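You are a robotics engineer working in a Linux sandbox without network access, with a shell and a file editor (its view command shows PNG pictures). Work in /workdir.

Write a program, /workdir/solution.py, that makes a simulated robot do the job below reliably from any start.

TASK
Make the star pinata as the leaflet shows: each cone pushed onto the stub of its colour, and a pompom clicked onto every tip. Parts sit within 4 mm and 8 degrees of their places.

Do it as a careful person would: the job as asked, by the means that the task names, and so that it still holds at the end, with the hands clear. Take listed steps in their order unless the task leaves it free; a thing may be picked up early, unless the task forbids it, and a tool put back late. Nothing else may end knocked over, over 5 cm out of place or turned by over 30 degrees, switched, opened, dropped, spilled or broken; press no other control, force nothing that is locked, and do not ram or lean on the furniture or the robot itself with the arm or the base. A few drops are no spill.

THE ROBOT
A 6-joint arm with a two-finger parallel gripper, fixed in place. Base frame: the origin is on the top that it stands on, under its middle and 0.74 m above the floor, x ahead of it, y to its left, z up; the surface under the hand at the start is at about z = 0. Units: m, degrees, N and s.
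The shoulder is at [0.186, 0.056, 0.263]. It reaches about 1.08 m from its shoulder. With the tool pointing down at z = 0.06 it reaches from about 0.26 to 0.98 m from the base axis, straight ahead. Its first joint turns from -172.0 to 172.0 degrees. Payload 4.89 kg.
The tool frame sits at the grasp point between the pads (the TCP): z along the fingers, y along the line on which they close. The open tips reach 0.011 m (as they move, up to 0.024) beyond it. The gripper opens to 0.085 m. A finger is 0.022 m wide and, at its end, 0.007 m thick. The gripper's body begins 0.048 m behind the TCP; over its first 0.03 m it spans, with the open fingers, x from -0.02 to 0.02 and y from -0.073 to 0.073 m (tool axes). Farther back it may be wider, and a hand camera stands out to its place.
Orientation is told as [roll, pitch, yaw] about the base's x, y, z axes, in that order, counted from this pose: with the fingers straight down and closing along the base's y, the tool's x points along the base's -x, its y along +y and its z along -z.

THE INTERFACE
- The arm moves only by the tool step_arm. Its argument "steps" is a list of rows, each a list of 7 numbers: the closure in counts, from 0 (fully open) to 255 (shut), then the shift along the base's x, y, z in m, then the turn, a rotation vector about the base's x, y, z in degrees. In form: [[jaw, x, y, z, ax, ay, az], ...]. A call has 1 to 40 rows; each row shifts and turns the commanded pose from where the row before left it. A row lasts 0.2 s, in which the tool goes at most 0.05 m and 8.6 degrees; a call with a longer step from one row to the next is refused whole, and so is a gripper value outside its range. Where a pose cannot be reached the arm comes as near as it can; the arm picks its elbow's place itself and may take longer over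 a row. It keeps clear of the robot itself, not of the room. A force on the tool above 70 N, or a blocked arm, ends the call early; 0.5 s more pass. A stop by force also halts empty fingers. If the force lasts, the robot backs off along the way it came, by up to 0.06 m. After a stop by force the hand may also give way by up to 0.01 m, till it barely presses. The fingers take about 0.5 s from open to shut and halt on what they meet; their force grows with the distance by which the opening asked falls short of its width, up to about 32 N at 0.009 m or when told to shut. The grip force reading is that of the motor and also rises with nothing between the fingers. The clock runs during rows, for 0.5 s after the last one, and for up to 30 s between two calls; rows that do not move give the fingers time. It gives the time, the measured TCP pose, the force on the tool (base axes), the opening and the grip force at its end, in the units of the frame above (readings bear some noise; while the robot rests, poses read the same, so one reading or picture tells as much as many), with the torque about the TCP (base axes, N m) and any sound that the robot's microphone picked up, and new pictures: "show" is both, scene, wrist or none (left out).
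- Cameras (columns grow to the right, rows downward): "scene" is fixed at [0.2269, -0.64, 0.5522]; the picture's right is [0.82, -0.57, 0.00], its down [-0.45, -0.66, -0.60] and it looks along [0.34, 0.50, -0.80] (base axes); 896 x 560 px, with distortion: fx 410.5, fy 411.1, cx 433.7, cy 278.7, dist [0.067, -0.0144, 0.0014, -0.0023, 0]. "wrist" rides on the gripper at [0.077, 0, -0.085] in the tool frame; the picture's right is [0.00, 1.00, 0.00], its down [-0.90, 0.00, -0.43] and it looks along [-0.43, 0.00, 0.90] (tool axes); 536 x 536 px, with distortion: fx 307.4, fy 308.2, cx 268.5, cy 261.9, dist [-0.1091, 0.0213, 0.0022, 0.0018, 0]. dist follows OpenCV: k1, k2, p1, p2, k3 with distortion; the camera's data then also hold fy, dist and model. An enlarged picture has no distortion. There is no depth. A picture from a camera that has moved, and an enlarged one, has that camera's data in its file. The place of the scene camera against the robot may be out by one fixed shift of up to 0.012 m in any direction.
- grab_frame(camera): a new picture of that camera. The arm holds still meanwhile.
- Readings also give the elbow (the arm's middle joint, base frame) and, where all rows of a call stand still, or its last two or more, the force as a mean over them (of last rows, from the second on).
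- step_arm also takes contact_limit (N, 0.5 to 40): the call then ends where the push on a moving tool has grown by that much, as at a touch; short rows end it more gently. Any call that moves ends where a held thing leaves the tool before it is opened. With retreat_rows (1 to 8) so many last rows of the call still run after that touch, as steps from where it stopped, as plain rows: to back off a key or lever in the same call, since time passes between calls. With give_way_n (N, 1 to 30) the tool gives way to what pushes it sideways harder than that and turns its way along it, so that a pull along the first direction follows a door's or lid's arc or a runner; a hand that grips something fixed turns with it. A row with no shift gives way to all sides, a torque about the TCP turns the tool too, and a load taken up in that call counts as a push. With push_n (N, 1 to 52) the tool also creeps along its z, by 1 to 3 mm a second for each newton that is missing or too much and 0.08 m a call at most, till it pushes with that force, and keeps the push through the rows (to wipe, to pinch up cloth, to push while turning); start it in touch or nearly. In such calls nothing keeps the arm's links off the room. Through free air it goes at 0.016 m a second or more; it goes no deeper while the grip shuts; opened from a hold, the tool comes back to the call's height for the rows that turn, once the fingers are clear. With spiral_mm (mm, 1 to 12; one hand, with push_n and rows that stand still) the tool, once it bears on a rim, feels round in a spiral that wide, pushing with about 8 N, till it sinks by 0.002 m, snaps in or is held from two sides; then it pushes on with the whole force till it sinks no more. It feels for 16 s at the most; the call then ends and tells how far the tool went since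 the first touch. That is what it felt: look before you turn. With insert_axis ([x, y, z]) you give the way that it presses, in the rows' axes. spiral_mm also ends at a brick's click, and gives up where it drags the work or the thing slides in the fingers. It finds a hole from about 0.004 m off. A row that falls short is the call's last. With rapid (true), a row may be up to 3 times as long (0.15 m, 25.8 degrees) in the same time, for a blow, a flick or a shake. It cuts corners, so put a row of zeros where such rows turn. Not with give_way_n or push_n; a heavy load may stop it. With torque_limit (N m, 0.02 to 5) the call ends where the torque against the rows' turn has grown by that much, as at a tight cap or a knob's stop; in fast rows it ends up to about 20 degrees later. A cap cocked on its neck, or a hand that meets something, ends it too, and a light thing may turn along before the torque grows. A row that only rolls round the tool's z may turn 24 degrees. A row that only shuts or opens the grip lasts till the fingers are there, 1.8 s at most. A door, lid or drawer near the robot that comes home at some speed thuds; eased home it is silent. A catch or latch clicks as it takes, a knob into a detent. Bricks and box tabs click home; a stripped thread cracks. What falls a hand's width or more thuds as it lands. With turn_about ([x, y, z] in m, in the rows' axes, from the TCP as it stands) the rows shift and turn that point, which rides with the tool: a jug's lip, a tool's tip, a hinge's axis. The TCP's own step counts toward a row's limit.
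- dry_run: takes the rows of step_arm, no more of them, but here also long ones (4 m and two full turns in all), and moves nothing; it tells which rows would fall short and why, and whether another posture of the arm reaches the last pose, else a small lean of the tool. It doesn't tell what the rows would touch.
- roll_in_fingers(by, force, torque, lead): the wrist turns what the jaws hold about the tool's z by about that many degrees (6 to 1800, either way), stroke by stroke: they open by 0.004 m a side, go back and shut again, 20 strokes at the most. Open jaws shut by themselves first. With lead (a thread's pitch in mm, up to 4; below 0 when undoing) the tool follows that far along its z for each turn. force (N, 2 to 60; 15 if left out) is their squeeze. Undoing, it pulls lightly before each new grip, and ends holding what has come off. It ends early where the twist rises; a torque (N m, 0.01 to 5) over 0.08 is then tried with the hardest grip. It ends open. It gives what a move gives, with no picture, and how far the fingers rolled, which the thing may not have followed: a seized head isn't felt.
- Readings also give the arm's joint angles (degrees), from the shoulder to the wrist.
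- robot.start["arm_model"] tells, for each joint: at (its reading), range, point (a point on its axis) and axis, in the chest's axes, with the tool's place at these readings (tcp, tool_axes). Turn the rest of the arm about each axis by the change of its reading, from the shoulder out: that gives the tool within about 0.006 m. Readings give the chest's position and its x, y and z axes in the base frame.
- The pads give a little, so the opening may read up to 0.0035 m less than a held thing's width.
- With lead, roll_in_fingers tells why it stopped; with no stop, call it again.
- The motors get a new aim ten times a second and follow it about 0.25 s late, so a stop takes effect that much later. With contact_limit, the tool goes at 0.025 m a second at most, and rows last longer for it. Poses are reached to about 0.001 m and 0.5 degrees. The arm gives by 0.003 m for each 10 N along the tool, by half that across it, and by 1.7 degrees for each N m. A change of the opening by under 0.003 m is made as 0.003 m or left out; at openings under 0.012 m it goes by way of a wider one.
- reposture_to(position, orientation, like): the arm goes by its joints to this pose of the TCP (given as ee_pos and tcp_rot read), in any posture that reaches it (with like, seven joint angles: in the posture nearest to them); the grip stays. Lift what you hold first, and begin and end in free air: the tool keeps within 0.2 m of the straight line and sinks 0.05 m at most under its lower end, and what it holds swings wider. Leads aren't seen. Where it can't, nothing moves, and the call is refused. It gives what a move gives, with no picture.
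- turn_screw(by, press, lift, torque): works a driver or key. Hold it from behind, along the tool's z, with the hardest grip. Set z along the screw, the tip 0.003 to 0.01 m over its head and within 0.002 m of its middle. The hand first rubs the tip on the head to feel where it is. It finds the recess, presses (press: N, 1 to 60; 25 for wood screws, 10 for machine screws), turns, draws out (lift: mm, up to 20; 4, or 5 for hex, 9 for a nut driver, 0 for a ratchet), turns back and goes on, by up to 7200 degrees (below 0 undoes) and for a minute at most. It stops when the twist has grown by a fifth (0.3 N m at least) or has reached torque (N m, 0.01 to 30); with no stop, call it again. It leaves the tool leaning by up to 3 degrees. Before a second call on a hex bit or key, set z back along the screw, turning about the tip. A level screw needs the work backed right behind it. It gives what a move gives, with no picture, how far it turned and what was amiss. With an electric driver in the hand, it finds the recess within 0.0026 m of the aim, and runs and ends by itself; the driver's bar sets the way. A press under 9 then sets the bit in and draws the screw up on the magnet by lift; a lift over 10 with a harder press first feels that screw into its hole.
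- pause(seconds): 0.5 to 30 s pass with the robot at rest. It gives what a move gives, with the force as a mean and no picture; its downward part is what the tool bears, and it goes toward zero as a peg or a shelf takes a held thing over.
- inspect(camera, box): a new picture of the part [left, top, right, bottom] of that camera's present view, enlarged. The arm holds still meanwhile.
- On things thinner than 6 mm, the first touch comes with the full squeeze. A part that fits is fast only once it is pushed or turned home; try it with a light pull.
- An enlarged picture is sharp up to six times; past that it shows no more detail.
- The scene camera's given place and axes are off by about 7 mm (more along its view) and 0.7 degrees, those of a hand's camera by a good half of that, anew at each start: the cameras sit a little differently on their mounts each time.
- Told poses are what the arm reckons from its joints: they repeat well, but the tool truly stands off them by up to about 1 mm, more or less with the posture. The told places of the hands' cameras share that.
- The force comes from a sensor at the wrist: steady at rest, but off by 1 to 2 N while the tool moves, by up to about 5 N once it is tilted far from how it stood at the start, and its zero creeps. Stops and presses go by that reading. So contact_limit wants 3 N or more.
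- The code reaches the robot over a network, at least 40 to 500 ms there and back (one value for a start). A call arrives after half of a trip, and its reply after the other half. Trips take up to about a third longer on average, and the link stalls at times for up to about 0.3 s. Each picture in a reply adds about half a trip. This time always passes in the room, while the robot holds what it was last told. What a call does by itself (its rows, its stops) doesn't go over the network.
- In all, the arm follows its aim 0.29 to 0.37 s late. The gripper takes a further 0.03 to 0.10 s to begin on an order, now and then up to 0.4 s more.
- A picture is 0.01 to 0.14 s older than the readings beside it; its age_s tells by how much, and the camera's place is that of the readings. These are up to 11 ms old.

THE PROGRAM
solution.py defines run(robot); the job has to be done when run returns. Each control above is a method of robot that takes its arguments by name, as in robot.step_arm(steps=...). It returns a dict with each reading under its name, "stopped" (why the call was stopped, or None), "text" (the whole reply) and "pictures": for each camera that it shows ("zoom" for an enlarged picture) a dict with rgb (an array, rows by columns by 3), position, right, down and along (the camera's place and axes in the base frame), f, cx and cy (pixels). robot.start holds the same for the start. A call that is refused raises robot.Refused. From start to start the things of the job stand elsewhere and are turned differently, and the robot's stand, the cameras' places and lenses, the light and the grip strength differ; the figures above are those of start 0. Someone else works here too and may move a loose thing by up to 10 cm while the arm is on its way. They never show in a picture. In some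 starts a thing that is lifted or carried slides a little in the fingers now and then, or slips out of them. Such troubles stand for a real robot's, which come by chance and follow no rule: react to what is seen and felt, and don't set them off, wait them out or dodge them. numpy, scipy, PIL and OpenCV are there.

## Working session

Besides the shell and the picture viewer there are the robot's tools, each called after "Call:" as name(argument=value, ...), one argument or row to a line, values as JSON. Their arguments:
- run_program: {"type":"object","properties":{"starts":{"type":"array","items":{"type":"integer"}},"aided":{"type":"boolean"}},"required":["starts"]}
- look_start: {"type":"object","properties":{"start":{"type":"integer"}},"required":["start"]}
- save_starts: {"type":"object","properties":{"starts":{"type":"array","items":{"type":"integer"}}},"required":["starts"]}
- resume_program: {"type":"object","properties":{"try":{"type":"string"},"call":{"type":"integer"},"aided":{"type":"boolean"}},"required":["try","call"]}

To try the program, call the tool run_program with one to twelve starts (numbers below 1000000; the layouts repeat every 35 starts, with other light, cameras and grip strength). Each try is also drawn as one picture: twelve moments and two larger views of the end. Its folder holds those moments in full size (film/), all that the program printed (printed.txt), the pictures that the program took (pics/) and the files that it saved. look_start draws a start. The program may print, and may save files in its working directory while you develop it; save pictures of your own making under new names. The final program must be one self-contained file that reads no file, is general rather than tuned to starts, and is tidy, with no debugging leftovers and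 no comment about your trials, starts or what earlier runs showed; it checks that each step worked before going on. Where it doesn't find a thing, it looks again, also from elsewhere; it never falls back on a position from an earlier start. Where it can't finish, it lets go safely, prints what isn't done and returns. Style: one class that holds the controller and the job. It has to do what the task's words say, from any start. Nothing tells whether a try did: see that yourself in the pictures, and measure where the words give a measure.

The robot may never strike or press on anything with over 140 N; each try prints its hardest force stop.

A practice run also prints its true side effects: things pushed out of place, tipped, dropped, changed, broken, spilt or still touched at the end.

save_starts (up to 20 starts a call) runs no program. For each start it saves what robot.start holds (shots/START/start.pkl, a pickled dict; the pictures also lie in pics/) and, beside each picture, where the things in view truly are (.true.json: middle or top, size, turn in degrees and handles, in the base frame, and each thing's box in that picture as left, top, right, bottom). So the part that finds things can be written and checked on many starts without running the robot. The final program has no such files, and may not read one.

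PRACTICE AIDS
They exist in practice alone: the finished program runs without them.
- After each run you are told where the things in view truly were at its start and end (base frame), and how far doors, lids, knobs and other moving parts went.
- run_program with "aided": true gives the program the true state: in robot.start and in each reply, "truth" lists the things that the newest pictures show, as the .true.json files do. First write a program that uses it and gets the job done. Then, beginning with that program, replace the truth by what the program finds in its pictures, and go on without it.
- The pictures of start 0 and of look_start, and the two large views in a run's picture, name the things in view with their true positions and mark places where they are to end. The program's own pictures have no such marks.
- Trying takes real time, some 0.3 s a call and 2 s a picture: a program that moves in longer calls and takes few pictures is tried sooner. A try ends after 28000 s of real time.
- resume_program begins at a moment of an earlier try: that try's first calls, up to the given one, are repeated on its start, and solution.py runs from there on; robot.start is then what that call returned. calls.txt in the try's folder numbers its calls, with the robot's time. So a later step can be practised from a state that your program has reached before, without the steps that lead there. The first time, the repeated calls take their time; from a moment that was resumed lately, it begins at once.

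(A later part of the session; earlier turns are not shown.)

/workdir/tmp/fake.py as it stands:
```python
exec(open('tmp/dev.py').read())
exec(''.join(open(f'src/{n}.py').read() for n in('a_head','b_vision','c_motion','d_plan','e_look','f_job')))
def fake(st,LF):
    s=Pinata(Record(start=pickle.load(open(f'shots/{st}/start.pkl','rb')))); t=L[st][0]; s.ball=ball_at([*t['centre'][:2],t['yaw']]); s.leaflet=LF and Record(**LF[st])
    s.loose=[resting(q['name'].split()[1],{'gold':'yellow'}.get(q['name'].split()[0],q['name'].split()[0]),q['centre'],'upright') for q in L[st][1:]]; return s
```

```bash
cd /workdir && cat src/c_motion.py
```

```text
class Setback(Exception):
    """A step did not work out; it can be tried again."""


class Pinata:
    """The controller and the job."""

    def __init__(self, robot):
        self.robot, self.reading = robot, robot.start
        self.aim, self.opening = (self.tcp, self.axes), self.reading["gripper_width"]
        self.lens = robot.start["pictures"]["wrist"]
        self.mount, self.table = np.zeros(6), 130 * TABLE_TINT
        self.ball = self.leaflet = self.held = self.lost = None
        self.loose, self.ground, self.trail, self.calibrated = [], [], [], False
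        self.fitted, self.clicked, self.pressed = set(), set(), set()
        self.overshoot, self.swung, self.setbacks, self.sounds = 0.006, 0.0, 0, ""
        self.random = np.random.default_rng(0)

    # ------------------------------------------------------------------ the room

    def obstacles(self, skip=None):
        return kit_spheres(self.ball, self.fitted, self.loose, skip)

    def clearance(self, q, opening, obstacles, load=None):
        """The least gap between the robot and the room for joint angles (n, 6); NaN counts as a clash.

        The fingers have to work close to things: they get an allowance, and count as clear of the table
        unless they all but touch it."""
        q = np.atleast_2d(q)
        gaps = np.full(len(q), -1.0)
        hand = hand_spheres(opening)
        fingers = np.flatnonzero(hand[:, 2] > -0.042)
        carried = np.zeros((0, 4)) if load is None else load
        hand = np.vstack([hand, carried])
        valid = np.flatnonzero(~np.isnan(q).any(1))
        for chunk in np.array_split(valid, len(valid) // 200 + 1):
            if not len(chunk):
                continue
            side, elbow, wrist, link, tcp, axes = arm_frames(q[chunk])
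            bend = wrist + WRIST_SIDE * side
            arm = [(SHOULDER + 0.14 * side, 0.08), (elbow + 0.13 * side, 0.075), (elbow + 0.02 * side, 0.07)]
            arm += [(SHOULDER + 0.138 * side + t * (elbow - SHOULDER), 0.062) for t in np.linspace(0.2, 0.9, 8)]
            upper = len(arm)
            arm += [(elbow + 0.007 * side + t * (wrist - elbow), 0.05) for t in np.linspace(0.2, 0.9, 7)]
            outer = len(arm) - 3
            arm += [(wrist + t * side, 0.049) for t in (-0.018, 0.02, 0.06)]
            arm += [(bend + t * link, 0.048) for t in (-0.022, 0.01, 0.05)]
            arm += [(tcp - t * axes[..., 2], 0.047) for t in (0.264, 0.235, 0.2, 0.17)]
            points = np.concatenate([np.stack([p for p, _ in arm], 1),
                                     tcp[:, None] + hand[:, :3] @ axes.transpose(0, 2, 1)], 1)
            radii = np.concatenate([[r for _, r in arm], hand[:, 3]])
            squares = ((points ** 2).sum(-1)[..., None] + (obstacles[:, :3] ** 2).sum(-1)
                       - 2 * points @ obstacles[:, :3].T)
            gap = (np.sqrt(np.maximum(squares, 0)) - obstacles[:, 3]).min(-1)
            low = len(arm) + fingers
            gap[:, low] += 0.008
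            paper = leaflet_distance(self.leaflet, points)
            paper[:, 0], paper[:, 3:5] = 1.0, paper[:, 3:5] + (0.025, 0.012)
            gap = np.minimum(gap, paper) - radii
            height = points[..., 2] - radii
            height[:, low] = np.where(height[:, low] > 0.0005, 1.0, height[:, low] - 0.0005)
            height[:, len(radii) - len(carried):] = 1.0
            gap = np.minimum(gap, height)
            pole = np.linalg.norm(points[..., :2] - POLE, axis=-1)
            gap = np.minimum(gap, np.minimum(pole - 0.04, np.maximum(pole - 0.3, POLE_HEAD - points[..., 2])) - radii)
            far = points[:, outer:]
            column = np.maximum(np.linalg.norm(far[..., :2] - SHOULDER[:2], axis=-1) - 0.087, far[..., 2] - 0.345)
            pedestal = np.maximum(np.linalg.norm(far[..., :2], axis=-1) - 0.125, far[..., 2] - 0.08)
            own = np.minimum.reduce([box_distance(far - PLATE_MIDDLE, PLATE_HALF), column, pedestal])
            inner = np.linalg.norm(far[:, 3:, None] - points[:, None, :upper], axis=-1) - radii[:upper] - 0.007
            own[:, 3:] = np.minimum(own[:, 3:], inner.min(-1))
            forearm = (np.linalg.norm(points[:, len(arm):, None] - points[:, None, upper:upper + 7], axis=-1)
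                       - radii[upper:upper + 7])
            own[:, len(arm) - outer:] = np.minimum(own[:, len(arm) - outer:], forearm.min(-1))
            gap[:, outer:] = np.minimum(gap[:, outer:], own - radii[outer:])
            gaps[chunk] = gap.min(1)
        return gaps

    # ------------------------------------------------------------------ moving

    @property
    def tcp(self):
        return np.array(self.reading["ee_pos"], float)

    @property
    def axes(self):
        return Rotation.from_euler("xyz", self.reading["tcp_rot"], degrees=True).as_matrix() @ TOOL_DOWN

    @property
    def joints(self):
        return np.delete(np.array(self.reading["joint angles"], float), 2)

    def load(self):
        """Spheres in the tool frame that cover what the fingers hold."""
        return None if self.held is None else part_spheres(self.held.kind, self.held.base, self.held.axis)

    def fingers_hold(self, kind):
        return self.reading["grip_force"] > 1.2 and -0.004 < self.reading["gripper_width"] - GRIPS[kind].width < 0.005

    def note(self, reading):
        """Takes in a reply, and with it the sounds and whether the fingers still hold their part."""
        self.reading = reading
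        self.sounds += str(reading.get("heard", ""))
        if self.held and not self.fingers_hold(self.held.kind):
            kind, self.held, self.lost, self.aim = self.held.kind, None, self.tcp, (self.tcp, self.axes)
            raise Setback(f"the {kind} has slipped from the fingers")

    def send(self, rows, **options):
        """Runs rows of (shift, turn). Returns whether all of them ran to their end."""
        jaw = int(np.clip(round(255 * (1 - self.opening / FULL_OPENING)), 0, 255))
        for first in range(0, len(rows), 40):
            batch = np.array(rows[first:first + 40], float)
            self.note(self.robot.step_arm(steps=[[jaw, *row] for row in batch.tolist()], **options))
            for row in batch:
                self.aim = (self.aim[0] + row[:3], Rotation.from_rotvec(row[3:], degrees=True).as_matrix() @ self.aim[1])
            if self.reading["stopped"] or any(words in self.reading["text"] for words in CUT_SHORT):
                self.aim = (self.tcp, self.axes)
                return False
        return True

    @staticmethod
    def rows_through(poses, pace, swing):
        """Rows that lead through tool poses, at most pace (m) and swing (degrees) a row."""
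        rows = []
        for (p0, r0), (p1, r1) in zip(poses, poses[1:]):
            shift, twist = p1 - p0, turn_between(r0, r1)
            count = int(max(1, np.ceil(np.linalg.norm(shift) / pace), np.ceil(np.linalg.norm(twist) / swing)))
            rows += [np.concatenate([shift, twist]) / count] * count
        return rows

    def glide(self, tcp, axes=None, pace=0.015, **options):
        """Moves the tool along a straight line."""
        goal = (np.asarray(tcp, float), self.aim[1] if axes is None else axes)
        return self.send(self.rows_through([self.aim, goal], pace, 6.0), **options)

    def settle(self, tcp, axes):
        """Moves along a straight line, then takes out what the joints' friction leaves of the way."""
        arrived = self.glide(tcp, axes)
        for _ in range(4):
            if not arrived or np.linalg.norm(tcp - self.tcp) < 0.0004:
                break
            arrived = self.glide(self.aim[0] + 0.8 * (tcp - self.tcp))
        if not arrived:
            raise Setback("the hand was stopped on its way in")

    def set_fingers(self, opening):
        self.opening = opening
        self.send([np.zeros(6)])

    def rest(self):
        """Lets the arm come to rest. Returns the force on the tool."""
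        self.note(self.robot.pause(seconds=0.5))
        return np.array(self.reading["wrist_force"], float)

    @staticmethod
    def between(q0, q1, spacing=1.5):
        weights = np.array([1.0, 1.0, 0.8, 0.5, 0.5, 0.2])
        count = int(np.ceil(np.linalg.norm((q1 - q0) * weights) / spacing))
        return np.linspace(q0, q1, max(count, 1) + 1)

    def find_path(self, start, goal, opening, load, margin):
        """Joint waypoints that keep the margin from the room, but for what the two ends lack of it."""
        obstacles = self.obstacles()
        ends = np.array([start, goal])
        end_gaps = self.clearance(ends, opening, obstacles, load)
        end_places = arm_frames(ends)[4]

        def free(q0, q1):
            q = self.between(q0, q1)
            places = arm_frames(q)[4]
            away = np.linalg.norm(places[:, None] - end_places, axis=-1)
            needed = np.minimum(margin, (end_gaps - 0.003 + 0.15 * away).min(1))
            floor = np.minimum(0.07, (end_places[:, 2] - 0.003 + 0.1 * away).min(1))
            return bool((places[:, 2] >= floor).all()
                        and (self.clearance(q[::4], opening, obstacles, load) >= needed[::4]).all()
                        and (self.clearance(q, opening, obstacles, load) >= needed).all())

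        if free(start, goal):
            return [start, goal]
        trees = [[(start, None)], [(goal, None)]]
        for tree in trees:
            _, _, _, _, tcp, axes = arm_frames(tree[0][0])
            for rise in (0.05, 0.1, 0.16, 0.24):
                for back in (0.0, 0.06):
                    q = joint_angles(tcp + rise * UP - back * axes[:, 2], axes)
                    if not np.isnan(q).any() and free(tree[0][0], q):
                        tree.append((q, 0))
        for q in self.trail[::-1]:
            parent = next((k for k in range(len(trees[0]))[::-1] if free(trees[0][k][0], q)), None)
            trees[0] += [] if parent is None else [(q, parent)]
        pairs = sorted(((i, j) for i in range(len(trees[0])) for j in range(len(trees[1]))), key=sum)
        link = next(((i, j) for i, j in pairs if free(trees[0][i][0], trees[1][j][0])), None)
        low, high = np.maximum(ends.min(0) - 45, JOINT_MIN), np.minimum(ends.max(0) + 45, JOINT_MAX)
        for _ in range(1200):
            if link:
                break
            q = self.random.uniform(low, high)
            if not -80 < q[1] + q[2] - q[3] < 80 or self.clearance(q, opening, obstacles, load)[0] < margin:
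                continue
            joined = []
            for tree in trees:
                nearest = np.argsort([np.abs(node - q)[:5].sum() for node, _ in tree])[:3]
                parent = next((int(i) for i in nearest if free(tree[i][0], q)), None)
                if parent is not None:
                    tree.append((q, parent))
                    joined.append(len(tree) - 1)
            link = joined if len(joined) == 2 else None
        if not link:
            return None
        halves = []
        for tree, index in zip(trees, link):
            halves.append([])
            while index is not None:
                halves[-1].append(tree[index][0])
                index = tree[index][1]
        path = halves[0][::-1] + halves[1]
        for _ in range(25):
            if len(path) < 3:
                break
            i, j = sorted(self.random.choice(len(path) - 1, 2, replace=False))
            a, b = (path[k] + self.random.random() * (path[k + 1] - path[k]) for k in (i, j))
            if free(a, b):
                path = path[:i + 1] + [a, b] + path[j + 1:]
        kept = [0]
        while kept[-1] < len(path) - 1:
            kept.append(next((j for j in range(len(path) - 1, kept[-1] + 1, -1) if free(path[kept[-1]], path[j])),
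                             kept[-1] + 1))
        return [path[k] for k in kept]

    def travel(self, tcp, axes):
        """Takes the tool to a pose round all known obstacles."""
        goal = joint_angles(tcp, axes)
        if np.isnan(goal).any():
            raise Setback("a pose is out of reach")
        opening, load = max(self.opening, self.reading["gripper_width"]), self.load()
        path = next(filter(None, (self.find_path(self.joints, goal, opening, load, margin)
                                  for margin in (0.025, 0.01, 0.003))), None)
        if path is None:
            raise Setback("there is no free way for the arm")
        self.aim, self.trail = (self.tcp, self.axes), path
        poses = [self.aim]
        for q0, q1 in zip(path, path[1:]):
            q = self.between(q0, q1, spacing=0.25)
            _, _, _, _, places, frames = arm_frames(q)
            pace = np.interp(self.clearance(q[::4], opening, self.obstacles(), load), [0.01, 0.08], [0.014, 0.04])
            pace = np.repeat(pace, 4)[:len(q) - 1]
            swing = np.degrees(Rotation.from_matrix(frames[1:] @ frames[:-1].transpose(0, 2, 1)).magnitude())
            cost = np.maximum.reduce([np.linalg.norm(np.diff(places, axis=0), axis=1) / pace, swing / 7.0,
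                                      np.abs(np.diff(q, axis=0)).max(1) / 8.0])
            total = np.concatenate([[0.0], np.cumsum(cost)])
            marks = np.linspace(0, total[-1], int(np.ceil(total[-1])) + 1)[1:]
            for t in np.interp(marks, total, np.linspace(0, 1, len(q))):
                poses.append(tuple(arm_frames(q0 + t * (q1 - q0))[4:]))
        if not self.send(self.rows_through(poses + [(tcp, axes)], 0.048, 8.4)):
            raise Setback("the arm was stopped on its way")
```

```bash
cd /workdir && cat src/e_look.py; cat src/z_debug.py
```

```text
    # ------------------------------------------------------------------ looking

    def picture(self, point=None, radius=0.0):
        """A view through the wrist camera, enlarged round a point if one is given."""
        self.rest()
        lens, size = self.lens, self.lens["rgb"].shape[0]
        matrix = np.array([[lens["f"], 0, lens["cx"]], [0, lens["fy"], lens["cy"]], [0, 0, 1]], float)
        distortion = np.array(lens["dist"], float)
        if point is None:
            shot = self.robot.grab_frame(camera="wrist")["pictures"]["wrist"]
            f = 0.92 * lens["f"]
            straight = np.array([[f, 0, lens["cx"]], [0, f, lens["cy"]], [0, 0, 1]], float)
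            rgb = cv2.undistort(shot["rgb"], matrix, distortion, None, straight)
            blind = grow(cv2.undistort(np.full((size, size), 255, np.uint8), matrix, distortion, None, straight) < 255, 1)
        else:
            up, right, ahead = (self.axes.T @ (point - self.tcp) - CAMERA_PLACE) @ turn("y", -CAMERA_TILT)
            local = np.array([[right, -up, max(ahead, 0.02)]])
            pixel = cv2.projectPoints(local, np.zeros(3), np.zeros(3), matrix, distortion)[0].ravel()
            half = int(np.clip(radius * lens["f"] / local[0, 2], size / 12 + 1, size / 2 - 1))
            x, y = (int(value) for value in np.clip(pixel, half, size - half))
            shot = self.robot.inspect(camera="wrist", box=[x - half, y - half, x + half, y + half])["pictures"]["zoom"]
            f, rgb = shot["f"], shot["rgb"]
            blind = np.zeros(rgb.shape[:2], bool)
        view = remounted(Record(rgb=rgb, f=f, centre=np.array([shot["cx"], shot["cy"]]), tool=(self.tcp, self.axes),
                                told=(np.array(shot["position"], float),
                                      np.column_stack([shot["right"], shot["down"], shot["along"]]))), self.mount)
        view.hand = blind | hidden_by_hand(view, self.reading["gripper_width"], 0.004 if point is None else 0.0015)
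        view.blind = view.hand | (grow(silhouette(view, self.held_piece()), 0.02 * f) if self.held else False)
        view.table = table_colour(rgb, view.blind, self.table)
        if point is None:
            self.table = view.table
        smooth = cv2.GaussianBlur(rgb.astype(np.float32), (0, 0), 0.7)
        view.masks, view.hue = colour_masks(smooth, view.table)
        view.tone = np.sqrt(smooth)
        return view

    def go_and_look(self, point, distance, bearings=(0,), tilts=(0,), rolls=range(0, 360, 20)):
        """Brings the camera to a distance from a point, seen from one of the bearings and tilts from the vertical."""
        b, t, r = (grid.ravel() for grid in np.meshgrid(bearings, tilts, rolls))
        squint = turn("x", 24 if self.held else 0) @ turn("y", CAMERA_TILT - 10)  # past the fingers and their part
        axes = turn("z", b) @ turn("y", t) @ turn("z", r - b) @ squint @ TOOL_DOWN
        tcp = point + distance * direction(b, 90 - t) - axes @ CAMERA_PLACE
        q = joint_angles(tcp, axes)
        gaps = self.clearance(q, self.opening, self.obstacles(), self.load())
        if gaps.max() < 0.02:
            return False
        cost = np.abs(np.nan_to_num(q) - self.joints).sum(1) + 20 * t + self.random.normal(0, 15 * self.setbacks, len(q))
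        best = np.argmin(np.where(gaps >= 0.02, cost, np.inf))
        try:
            self.travel(tcp[best], axes[best])
        except Setback:
            return False
        return True

    def look_down_on(self, point, distance):
        """Brings the camera over a point, or as nearly over it as the arm can."""
        for farther, tilts in ((0.0, (0,)), (0.0, (10, 20, 30)), (0.12, (0, 15, 30, 45))):
            if self.go_and_look(point, distance + farther, range(0, 360, 45) if any(tilts) else (0,), tilts):
                return
        raise Setback("the camera cannot get a view")

    def furniture(self):
        """The pieces that are no part of the kit."""
        return [piece("plate", None, PLATE_MIDDLE, np.eye(3))] + (plain(leaflet_pieces(self.leaflet)) if self.leaflet else [])

    def surroundings(self):
        """All that may hide a loose part."""
        return self.furniture() + (plain(ball_pieces(self.ball, self.fitted)) if self.ball else [])

    def wanted(self):
        """The (kind, colour) of each part that is still to be fitted."""
        return [(kind, PART_COLOUR.get(kind, stub)) for step in STEPS for kind, stub in step
                if (kind, stub) not in self.fitted]

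    def missing(self):
        """The (kind, colour) of each wanted part whose place is not known."""
        return list((Counter(self.wanted()) - Counter((part.kind, part.colour) for part in self.loose)).elements())

    def inland(self, spots):
        """How far spots lie within the part of the table that things have been seen to stand on."""
        if not self.ground:
            return np.full(len(spots), -np.inf)
        hull = cv2.convexHull(1000 * np.array(self.ground, np.float32))
        return np.array([cv2.pointPolygonTest(hull, 1000 * spot[:2], True) for spot in spots]) / 1000

    def take_stock(self, view):
        """Brings the list of loose parts up to date with a picture."""
        others = self.surroundings()
        hidden = view.blind | np.any([silhouette(view, solid) for solid in others], 0)
        self.loose = [part for part in self.loose if not gone(view, part, hidden)]
        for part in find_parts(view, sorted(set(self.wanted())), others):
            if part.posture != "upright" and self.inland([part.spot])[0] < -0.1:
                continue
            part.range, part.time = np.linalg.norm(part.base - view.eye), self.reading["time"]
            same = [old for old in self.loose if np.linalg.norm(old.spot - part.spot)
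                    < 0.85 * (RESTING[old.kind][1] + RESTING[part.kind][1])]
            if not same or part.score - part.range > max(old.score - old.range for old in same) - 0.1:
                self.loose = [old for old in self.loose if not any(old is other for other in same)] + [part]

    def survey(self, enough, distance, start=None):
        """Looks the table over, outward from a point or from the middle of what is known, until enough() says so."""
        grid = np.mgrid[-1:1:distance / 2, -1:1:distance / 2].reshape(2, -1).T + self.random.uniform(0, distance / 2, 2)
        spots = [SHOULDER * (1, 1, 0) + (*spot, 0) for spot in grid
                 if 0.28 < np.linalg.norm(spot) < 0.98 and abs(bearing_of(spot)) < 150]
        views = []
        while spots and not (views and enough(views)):
            known = np.array([part.base for part in self.loose] + [self.ball.centre if self.ball else self.tcp]) * (1, 1, 0)
            middle = known.mean(0) if start is None else start
            costs = [np.linalg.norm(spot - middle) if not self.ball or max(
                self.inland([spot])[0], -np.linalg.norm(known - spot, axis=1).min()) > -0.4 * distance else np.inf
                for spot in spots]
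            if min(costs) == np.inf:
                break
            if self.go_and_look(spots.pop(int(np.argmin(costs))), distance, range(0, 360, 45), (0, 12, 24)):
                views.append(self.picture())
                views[-1].ball = find_ball(views[-1], self.fitted, self.furniture())
                if views[-1].ball and not (self.ball and np.linalg.norm(views[-1].ball.centre - self.ball.centre) < 0.025):
                    self.ball = views[-1].ball
                self.take_stock(views[-1])
        return views

    def look_round(self):
        """Looks for the leaflet without swinging the arm round, as the shoulder might brush it."""
        self.glide(self.tcp + max(0.0, 0.42 - self.tcp[2]) * UP, pace=0.03)
        views, swivel = [], self.joints[0]
        for pan in (55, 90, 125):
            self.travel(*arm_frames([swivel, -15, 85, 65, pan, 0])[4:])
            views.append(self.picture())
            self.ball = self.ball or find_ball(views[-1], self.fitted, self.furniture())
        return self.ball and find_leaflet(views, self.ball, self.surroundings())

    def swing_leaflet(self, leaflet, twist):
        """Turns the leaflet's near end back, out of the arm's way. It has to be found anew afterwards."""
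        edge, axes = top_edge(leaflet)
        self.leaflet, self.opening = leaflet, 0.05
        try:
            self.travel(edge - 0.07 * axes[:, 2], axes)
            self.settle(edge, axes)
            self.set_fingers(0.0)
            goal, self.swung = swung_back(leaflet, self.swung, twist), twist
            self.send(self.rows_through([self.aim, top_edge(goal)], 0.003, 1.0), contact_limit=25.0)
        finally:
            self.leaflet = None
            self.let_go(0.05)
            self.glide(self.aim[0] + 0.1 * UP)

    def free_shoulder(self):
        """Sees to it that the leaflet stands outside the sweep of the shoulder."""
        leaflet = self.look_round()
        if not leaflet or leaflet.share < 0.45:
            return
        for twist in np.linspace(0, LEAFLET_SWING / 3, 6):
            edge, axes = top_edge(swung_back(leaflet, 0.0, twist))
            if np.linalg.norm(edge + LEAFLET_WIDTH / 2 * axes[:, 0] - SHOULDER) > SHOULDER_SWEEP:
                break
        if twist:
            self.swing_leaflet(leaflet, twist)

    def find_room(self):
        """Finds the ball, the leaflet and the parts."""
        def all_found(views):
            return (len(views) >= 5 and self.ball and not self.missing()
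                    and find_leaflet(views, self.ball, self.surroundings()))

        if not self.setbacks and not self.calibrated:
            self.free_shoulder()
        self.opening = FULL_OPENING
        views = self.survey(all_found, 0.62)
        leaflet = self.ball and find_leaflet(views[:8], self.ball, self.surroundings())
        for side in (-50, 50) if leaflet else ():
            if self.go_and_look(leaflet.foot + turn("z", leaflet.bearing) @ (0, 0.07, 0.13), 0.5,
                                leaflet.bearing - 90 + np.array([0.4, 0.7, 1, 1.5]) * side, (25, 35, 45)):
                views.append(self.picture())
        leaflet = leaflet and find_leaflet(views[-2:], self.ball, self.surroundings())
        if not leaflet or leaflet.share < 0.35 - 0.05 * self.setbacks:
            raise Setback("the ball or the leaflet is not to be seen")
        self.leaflet, self.loose = leaflet, [part for part in self.loose if leaflet_distance(leaflet, part.base) > 0.005]
        corners = self.leaflet.foot + [(-0.2, 0, 0), (0.2, 0, 0), (0, 0.15, 0)] @ turn("z", self.leaflet.bearing).T
        self.ground += [point[:2] for point in (*corners, *(self.ball.centre + 0.053 * direction(range(0, 360, 30))))]
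        for part in sorted(self.loose, key=lambda part: np.linalg.norm(part.base - self.ball.centre)):
            if part.posture == "upright" and self.inland([part.spot])[0] > -0.25:
                self.ground += [part.spot + step[:2] for step in 0.02 * direction(range(0, 360, 90))]

    def calibrate(self):
        """Learns from pictures of the ball how the camera sits on its mount."""
        self.look_at_ball()
        views, facing = [], bearing_of(self.ball.centre - SHOULDER)
        for distance, bearing, tilt, roll, aside in MOUNT_VIEWS:
            spread = np.array([0, 20, -20, 40, -40])
            if self.go_and_look(self.ball.centre + aside * direction(facing + roll + 90), distance,
                                facing + bearing + spread, (tilt, tilt + 8), facing + roll + spread):
                views.append(self.picture(self.ball.centre, 0.1))
        if len(views) < 5:
            raise Setback("the ball cannot be seen from enough sides")
        mount, ball, _ = fit_mount(views, self.ball, self.furniture())
        if min(refit_ball([remounted(view, mount)], ball, self.fitted, [], (0.003, 0.0015))[1] for view in views) < 0.5:
            raise Setback("the pictures of the ball disagree")
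        self.mount, self.ball, self.calibrated = mount, ball, True

    def look_at_ball(self):
        """Measures the ball from above, and the loose parts round it."""
        for _ in range(3):
            self.look_down_on(self.ball.centre, 0.52 if self.fitted else 0.44)
            view, former = self.picture(), self.ball
            self.ball = find_ball(view, self.fitted, self.furniture()) or former
            if self.ball is former:
                self.survey(lambda views: views[-1].ball, 0.5, former.centre)
            elif np.linalg.norm(self.ball.centre - former.centre) < 0.04:
                close = self.picture(self.ball.centre, 0.19 if self.fitted else 0.1)
                self.ball, _ = refit_ball([close], self.ball, self.fitted, self.furniture(), (0.004, 0.002, 0.0015))
                self.take_stock(view)
                return close
        raise Setback("the ball is not to be seen")



# ---- development layer
import pickle, time, traceback
np.set_printoptions(suppress=True,precision=4,linewidth=170)
LOG=open('log.txt','w'); ME=[None]; COUNT=[0]
def log(*a):
    print('[%.0f]'%ME[0].reading['time'],*a,file=LOG,flush=True)
def mm(v): return (np.asarray(v)*1000).round(1).tolist()
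def draw(v,pieces):
    im=v.rgb[:,:,::-1].copy(); im[v.blind]=im[v.blind]//2+30
    for s in pieces: cv2.drawContours(im,cv2.findContours(silhouette(v,s),cv2.RETR_LIST,cv2.CHAIN_APPROX_NONE)[0],-1,(255,255,0),1)
    return im
def snap(tag,v,pieces): cv2.imwrite('v%03d_%s.jpg'%(v.n,tag),draw(v,pieces),[1,80])
_picture=Pinata.picture
def picture(s,*a,**k):
    v=_picture(s,*a,**k); COUNT[0]+=1; v.n=COUNT[0]
    d={k:x for k,x in vars(v).items() if k not in('masks','hue','tone','hand')}; d['blind']=np.packbits(v.blind); d['rgb']=cv2.imencode('.jpg',v.rgb,[1,97,cv2.IMWRITE_JPEG_SAMPLING_FACTOR,cv2.IMWRITE_JPEG_SAMPLING_FACTOR_444])[1]; d['truth']=s.robot.truth
    d['state']=dict(ball=s.ball and vars(s.ball),leaflet=s.leaflet and vars(s.leaflet),fitted=set(s.fitted),held=s.held and vars(s.held),mount=s.mount,loose=[vars(p) for p in s.loose],width=s.reading['gripper_width'])
    pickle.dump(d,open('v%03d.pkl'%v.n,'wb')); return v
Pinata.picture=picture
_send=Pinata.send
def send(s,rows,**o):
    ok=_send(s,rows,**o)
    if not ok: log('CUT',s.joints,s.reading['stopped'],[l for l in s.reading['text'].split('\n') if not l.startswith(('ee_','tcp_','wrist_t','joint','elbow','chest','time'))][:6])
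    TR.append((s.tcp,np.array(s.reading['wrist_force'])))
    if s.reading.get('heard'): log('heard',s.reading['heard'])
    return ok
Pinata.send=send
_setback=Setback.__init__
def setback(e,*a): _setback(e,*a); log('SETBACK',*a,[f.name+':%d'%f.lineno for f in traceback.extract_stack()[-5:-1]])
Setback.__init__=setback
_init=Pinata.__init__
class Proxy:
    def __init__(p,r): p.r=r; p.n=0; p.truth=None; p.start=r.start; p.Refused=r.Refused
    def __getattr__(p,k):
        def f(**a):
            r=getattr(p.r,k)(**a); p.n+=1; p.truth=r.get('truth'); return r
        return f
def init(s,robot):
    import os
    res=robot.start['time']>0 and pickle.load(open('/workdir/tmp/resume.pkl','rb'))
    if res: robot.start['pictures']={'wrist':res['lens']}; robot.start={**res['reading'],**robot.start}
    _init(s,Proxy(robot)); ME[0]=s
    if res: s.robot.n=res.pop('n'); COUNT[0]=res.pop('count'); res.pop('reading'); res.pop('aim',0); vars(s).update(res)
_advance=Pinata.advance
def advance(s):
    d={k:v for k,v in vars(s).items() if k!='robot'}; d['n']=s.robot.n; d['count']=COUNT[0]; d['reading']={k:v for k,v in s.reading.items() if k!='pictures'}
    pickle.dump(d,open('s%04d.pkl'%s.robot.n,'wb')); log('---- call',s.robot.n,'fitted',len(s.fitted),'clicked',len(s.clicked)); return _advance(s)
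Pinata.advance=advance
Pinata.__init__=init
def wrap(name,before=None,after=None):
    f=getattr(Pinata,name)
    def g(s,*a,**k):
        if before: log(name,before(s,*a,**k))
        r=f(s,*a,**k)
        if after: log(name,'->',after(s,r,*a,**k))
        return r
    setattr(Pinata,name,g)
_fit_piece=fit_piece
def fit_piece(views,solid,pivot,others,spread,reaches):
    r,share=_fit_piece(views,solid,pivot,others,spread,reaches); l=solid.axes.T@(pivot-solid.origin)
    log('  fit_piece',solid.colour,[v.n for v in views],'shift',mm(r.origin+r.axes@l-pivot),'tilt %.1f share %.2f'%(angle_between(r.axes[:,2],solid.axes[:,2]),share))
    for v in views: snap('piece',v,[r])
    return r,share
_centre=centre_pompom
def centre_pompom(v,solid,reach):
    r,c=_centre(v,solid,reach); log('  rings',v.n,mm((r.origin-solid.origin)@frame_along(r.axes[:,2],v.tool[1][:,1])[:,:2]),'%.2f'%c); snap('piece',v,[r]); return r,c
_examine=examine
def examine(view,part,others):
    global centre_pompom
    c=centre_pompom; centre_pompom=_centre; r,share=_examine(view,part,others); centre_pompom=c
    log('  refit',view.n,mm(r.spot-part.spot),'share %.2f'%share,r.posture,round(r.bearing)); snap('part',view,[part_piece(r)])
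    return r,share
_find_leaflet=find_leaflet
def find_leaflet(views,ball,others):
    r=_find_leaflet(views,ball,others)
    if r:
        A=turn('z',r.bearing); e=np.linspace(r.foot+A@(.21,.1485,0),r.foot+A@(-.21,.1485,0),99)
        log('  leaflet',[v.n for v in views],mm(r.foot[:2]),'%.1f share %.2f score %.0f d %.3f'%(r.bearing,r.share,r.score,np.linalg.norm((e-SHOULDER)[:,:2],axis=1).min()))
        for v in views: snap('leaf',v,leaflet_pieces(r))
    return r
wrap('find_room',after=lambda s,r:('leaflet',s.leaflet.foot[:2].round(3),round(s.leaflet.bearing),len(s.loose),s.missing()))
wrap('swing_leaflet',before=lambda s,l,t:(mm(l.foot[:2]),round(l.bearing,1),s.swung,t),after=lambda s,r,l,t:mm(s.tcp))
wrap('calibrate',after=lambda s,r:(mm(s.mount[:3]),s.mount[3:].round(2)))
wrap('look_at_ball',after=lambda s,r:(r.n,mm(s.ball.centre[:2]),round(float(s.ball.bearing)%360,1),snap('ball',r,ball_pieces(s.ball,s.fitted)) or len(s.loose)))
wrap('pick',before=lambda s,p,h,*a:(p.kind,p.colour,p.posture,mm(p.spot),h.lean,a),after=lambda s,r,p,h,*a:(s.reading['gripper_width'],s.reading['grip_force']))
wrap('fit',before=lambda s:(s.held.kind,s.held.stub)); wrap('set_down',after=lambda s,r,*a:mm(s.loose[-1].spot)); wrap('survey',before=lambda s,e,*a:(s.missing()[:3],a),after=lambda s,r,*a:(len(r),s.missing()[:3]))
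wrap('click',before=lambda s,stub:(stub,s.overshoot)); wrap('press',before=lambda s,*a:a,after=lambda s,r,*a:s.sounds)
wrap('shift_ball',before=lambda s,g,w:(s.top_is_bare(),mm(s.ball.centre[:2]),round(s.ball.bearing%360),'to',mm(g.centre[:2]),round(g.bearing%360),mm(w.gaps.max())))
_make_room=Pinata.make_room
def make_room(s):
    t=time.process_time()
    try: return _make_room(s)
    finally:
        if time.process_time()-t>3: log('  make_room cpu %.0f'%(time.process_time()-t))
Pinata.make_room=make_room
_proud=Pinata.stands_proud
def stands_proud(s,v,stub):
    r=_proud(s,v,stub); r and log('PROUD',stub); return r
Pinata.stands_proud=stands_proud
_rest=Pinata.rest; TR=[]
def rest(s): F=_rest(s); TR[:]=[(s.tcp,F)]; return F
Pinata.rest=rest
_slide=Pinata.slide
def slide(s,seat,line,goal,zero,limit,pat):
    TR.clear(); p0=s.tcp; d=st=None
    try: d,st=_slide(s,seat,line,goal,zero,limit,pat); return d,st
    finally:
        A=level_frame(seat.axis); log('  slide%s %s/%.1f'%('' if goal>0 else '-off',d and round(d*1e3,1),seat.depth*1e3),st,'end(h,v)',mm((s.tcp-p0)@A[:,:2]),' '.join('%.0f(%.1f,%.1f):%.1f(%.1f,%.1f)'%(*(1e3*(p-p0)@A*(1,1,-1))[[2,0,1]],*((F-zero)@A)[[2,0,1]]) for p,F in TR if np.linalg.norm(F-zero)>1.0))
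Pinata.slide=slide
_check=Pinata.check_star
def check_star(s,v):
    f=set(s.fitted); _check(s,v)
    if f!=s.fitted: log('STRUCK OFF',f-s.fitted)
Pinata.check_star=check_star
_run=run
def run(robot):
    t=time.process_time(); open('t0.txt','w').write(str(time.time()))
    try: _run(robot)
    finally:
        s=ME[0]; L=open('log.txt').read(); print('fitted',len(s.fitted),'clicked',len(s.clicked),'setbacks',L.count('SETBACK'),'pics',COUNT[0],'cpu %.0f'%(time.process_time()-t))
```

```bash
cd /workdir && cat tmp/ksim.py; cat tmp/ed.py; cat tmp/sb.sh
```

```text
# kinematic simulation with faked vision: finds planning dead ends
import sys,time,pickle,traceback
exec(open('/workdir/tmp/fake.py').read())
LF=pickle.load(open('/workdir/tmp/leaflets2.pkl','rb'))
class Bot:
    def __init__(b,st):
        b.start=pickle.load(open(f'/workdir/shots/{st}/start.pkl','rb')); b.tcp=np.array(b.start['ee_pos'],float)
        b.axes=Rotation.from_euler('xyz',b.start['tcp_rot'],degrees=True).as_matrix()@TOOL_DOWN; b.t=0; b.w=.0853; b.grip=None; b.calls=0; b.bad=0
        b.q=np.delete(np.array(b.start['joint angles'],float),2)
    def reading(b):
        q=joint_angles(b.tcp,b.axes)
        if np.isnan(q).any(): b.bad+=1; b.sim.ev('NAN POSE',[f.name for f in traceback.extract_stack()[-7:-2]])
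        else: b.q=q
        held=b.grip and b.w<GRIPS[b.grip].width
        return {'time':b.t,'ee_pos':b.tcp.copy(),'tcp_rot':Rotation.from_matrix(b.axes@TOOL_DOWN).as_euler('xyz',degrees=True),'gripper_width':GRIPS[b.grip].width if held else b.w,'grip_force':8. if held else 0.,'joint angles':np.insert(b.q,2,0),'wrist_force':[0,0,0],'stopped':None,'text':''}
    def step_arm(b,steps,**k):
        b.calls+=1
        for r in steps:
            b.w=FULL_OPENING*(1-r[0]/255); b.tcp=b.tcp+r[1:4]; b.axes=Rotation.from_rotvec(r[4:],degrees=True).as_matrix()@b.axes; b.t+=.2
        b.t+=.5; return b.reading()
    def pause(b,seconds): b.t+=seconds; return b.reading()
import os; DROP=float(os.environ.get('DROP',0))
def examine(view,part,others):
    t=getattr(part,'true',part); return Record(**{k:getattr(t,k) for k in 'kind colour base axis spot posture bearing'.split()}),1.
def refit_ball(views,ball,*a): return ball,1.
class Sim(Pinata):
    def __init__(s,st,seed,kick=0.):
        b=Bot(st); super().__init__(b); b.sim=s; s.st=st; s.events=[]; s.rng=np.random.default_rng(100*seed+st); s.kick=kick; s.slow=0
        t=L[st][0]; s.ball=ball_at([*t['centre'][:2],t['yaw']]); s.leaflet=Record(**LF[st]); s.calibrated=True
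        s.loose=[resting(q['name'].split()[1],{'gold':'yellow'}.get(q['name'].split()[0],q['name'].split()[0]),q['centre'],'upright') for q in L[st][1:]]
        corners = s.leaflet.foot + [(-0.2, 0, 0), (0.2, 0, 0), (0, 0.15, 0)] @ turn("z", s.leaflet.bearing).T
        s.ground = [point[:2] for point in (*corners, *(s.ball.centre + 0.053 * direction(range(0, 360, 30))))]
        for part in s.loose: s.ground += [part.spot + step[:2] for step in 0.02 * direction(range(0, 360, 90))]
        for k,c in s.missing():
            for _ in range(999):
                p=s.rng.choice(s.free_spots(s.ball.centre,.04))
                if np.linalg.norm((p-s.ball.centre)[:2])>.13 and min(np.linalg.norm(p[:2]-q.spot) for q in s.loose)>.08: break
            s.loose.append(resting(k,c,p,'upright'))
        for p in s.loose: p.score,p.range,p.time=.9,.6,0
    def ev(s,*a): s.events.append((len(s.fitted),)+a)
    def picture(s,*a): s.robot.t+=1; return Record()
    def take_stock(s,v):
        for p in s.loose:
            if np.linalg.norm(p.spot-s.tcp[:2])<.25: p.range,p.time=.4,s.reading['time']
    def survey(s,*a): return []
    def look_at_ball(s):
        if s.rng.random()<s.kick: s.disturb()
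        s.look_down_on(s.ball.centre,0.52 if s.fitted else 0.44)
    def disturb(s):
        for _ in range(50):
            g=Record(centre=s.ball.centre+s.rng.uniform(.03,.1)*direction(s.rng.uniform(0,360)),bearing=s.ball.bearing+s.rng.uniform(-15,15))
            if not s.barring(g,[s.leaflet]+s.loose) and s.inland([g.centre])[0]>.03: s.ev('kick',*(1e3*(g.centre-s.ball.centre)[:2]).astype(int).tolist()); s.ball=g; return
    def check_star(s,v): pass
    def stands_proud(s,v,stub): return False
    def measure_held(s): pass
    def pick(s,part,held,stub=None):
        s.robot.grip=part.kind; s.ev('pick',part.kind,held.lean); super().pick(part,held,stub)
    def swing_leaflet(s,l,t):
        s.ev('SWING',t); g=swung_back(l,s.swung,t); s.robot.grip=None; super().swing_leaflet(l,t); s.leaflet=g
    def measure_seat(s,stub,tcp,axes):
        seat=seat_of(s.ball,s.held.kind,stub)
        for place in s.sight_poses(tcp,axes,seat): s.travel(place,axes)
        if s.rng.random()<DROP: s.drop()
        return seat
    def drop(s):
        h=s.held; s.held=None; s.robot.grip=None
        for _ in range(200):
            spot=s.tcp[:2]+s.rng.normal(0,.07,2); p=resting(h.kind,h.colour,spot,'lying' if h.kind!='rosette' else 'upright',s.rng.uniform(0,360))
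            S=part_spheres(p.kind,p.base,p.axis); O=kit_spheres(s.ball,set(),s.loose)
            if s.inland([spot])[0]>0 and (leaflet_distance(s.leaflet,S[:,:3])-S[:,3]).min()>0 and (np.linalg.norm(S[:,None,:3]-O[:,:3],axis=-1)-O[:,3]-S[:,3:]).min()>-.003: break
        p.score,p.range,p.time=.9,.6,0; p.true=Record(**vars(p)); s.ev('drop',h.kind,round(1e3*np.linalg.norm(spot-s.ball.centre[:2])))
        if h.kind=='pompom': vars(p).update(vars(stood_up(p)))
        s.loose.append(p); raise Setback('not clicked')
    def push_on(s,seat,axes,limit):
        s.settle(seat.end-seat.depth*seat.axis-axes@s.held.base,axes); return True
    def set_down(s,*a): s.ev('DOWN',s.held.kind,s.held.stub); super().set_down(*a)
    def press(s,stub,f): super().press(stub,f); s.sounds='snap'
    def tap(s,stub):
        super().tap(stub); ax=stub_end(s.ball,stub)[1]*(1,1,0)
        g=Record(centre=s.ball.centre-s.rng.uniform(.005,.02)*ax,bearing=s.ball.bearing+s.rng.normal(0,1.5)); s.ball=g
        if s.rng.random()<.8: s.sounds='snap'
    def shift_ball(s,g,w):
        s.robot.grip='ball' if s.top_is_bare() else None; s.ev('SHIFT' if s.top_is_bare() else 'TURN',round(1e3*np.linalg.norm(g.centre-s.ball.centre)),round(g.bearing-s.ball.bearing)); super().shift_ball(g,w)
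    def make_room(s):
        t=time.process_time()
        try: return super().make_room()
        finally: s.slow=max(s.slow,time.process_time()-t)
_sb=Setback.__init__; CUR=[None]
def sbinit(e,*a):
    _sb(e,*a)
    if 'not clicked' not in a[0] and 'otherwise' not in a[0]: CUR[0].ev('SB',a[0],[f.name for f in traceback.extract_stack()[-4:-1]])
Setback.__init__=sbinit
def one(st,seed,kick):
    s=Sim(st,seed,kick); CUR[0]=s; t=time.process_time()
    try: s.make()
    except Exception: traceback.print_exc()
    ev=[e for e in s.events if e[1]!='pick']
    print(st,seed,'OK ' if not s.steps_left() else 'FAIL','cpu %.0f slow %.0f t %.0f'%(time.process_time()-t,s.slow,s.robot.t),list(dict.fromkeys(map(str,ev)))[:11] if not s.steps_left() else s.events[-30:],len(ev),flush=True); return s
if __name__=='__main__':
    kick=float(sys.argv[1]); seed=int(sys.argv[2])
    for st in map(int,sys.argv[3:]): one(st,seed,kick)
def sub(fn,a,b):
    fn='/workdir/src/'+fn+'.py'; s=open(fn).read(); assert s.count(a)==1,(fn,a,s.count(a)); open(fn,'w').write(s.replace(a,b))
def between(fn,a,b,new):
    fn='/workdir/src/'+fn+'.py'; s=open(fn).read(); assert s.count(a)==1,(fn,a,s.count(a)); i=s.index(a); j=s.index(b,i+len(a)) if b else len(s); open(fn,'w').write(s[:i]+new+s[j:])
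#!/bin/bash
# setbacks of runs
for r in "$@"; do echo "== $r"; grep "SETBACK\|STRUCK\|CUT\|shift_ball\|swing_leaflet (\|set_down\|PROUD\|make_room" $r/log.txt | sed "s/'g:[0-9]*', //g; s/'advance:[0-9]*', //g; s/'make:[0-9]*', //; s/SETBACK //; s/'wrist_force.*grip_force: [0-9.]*', //" | cut -c1-150; done
```

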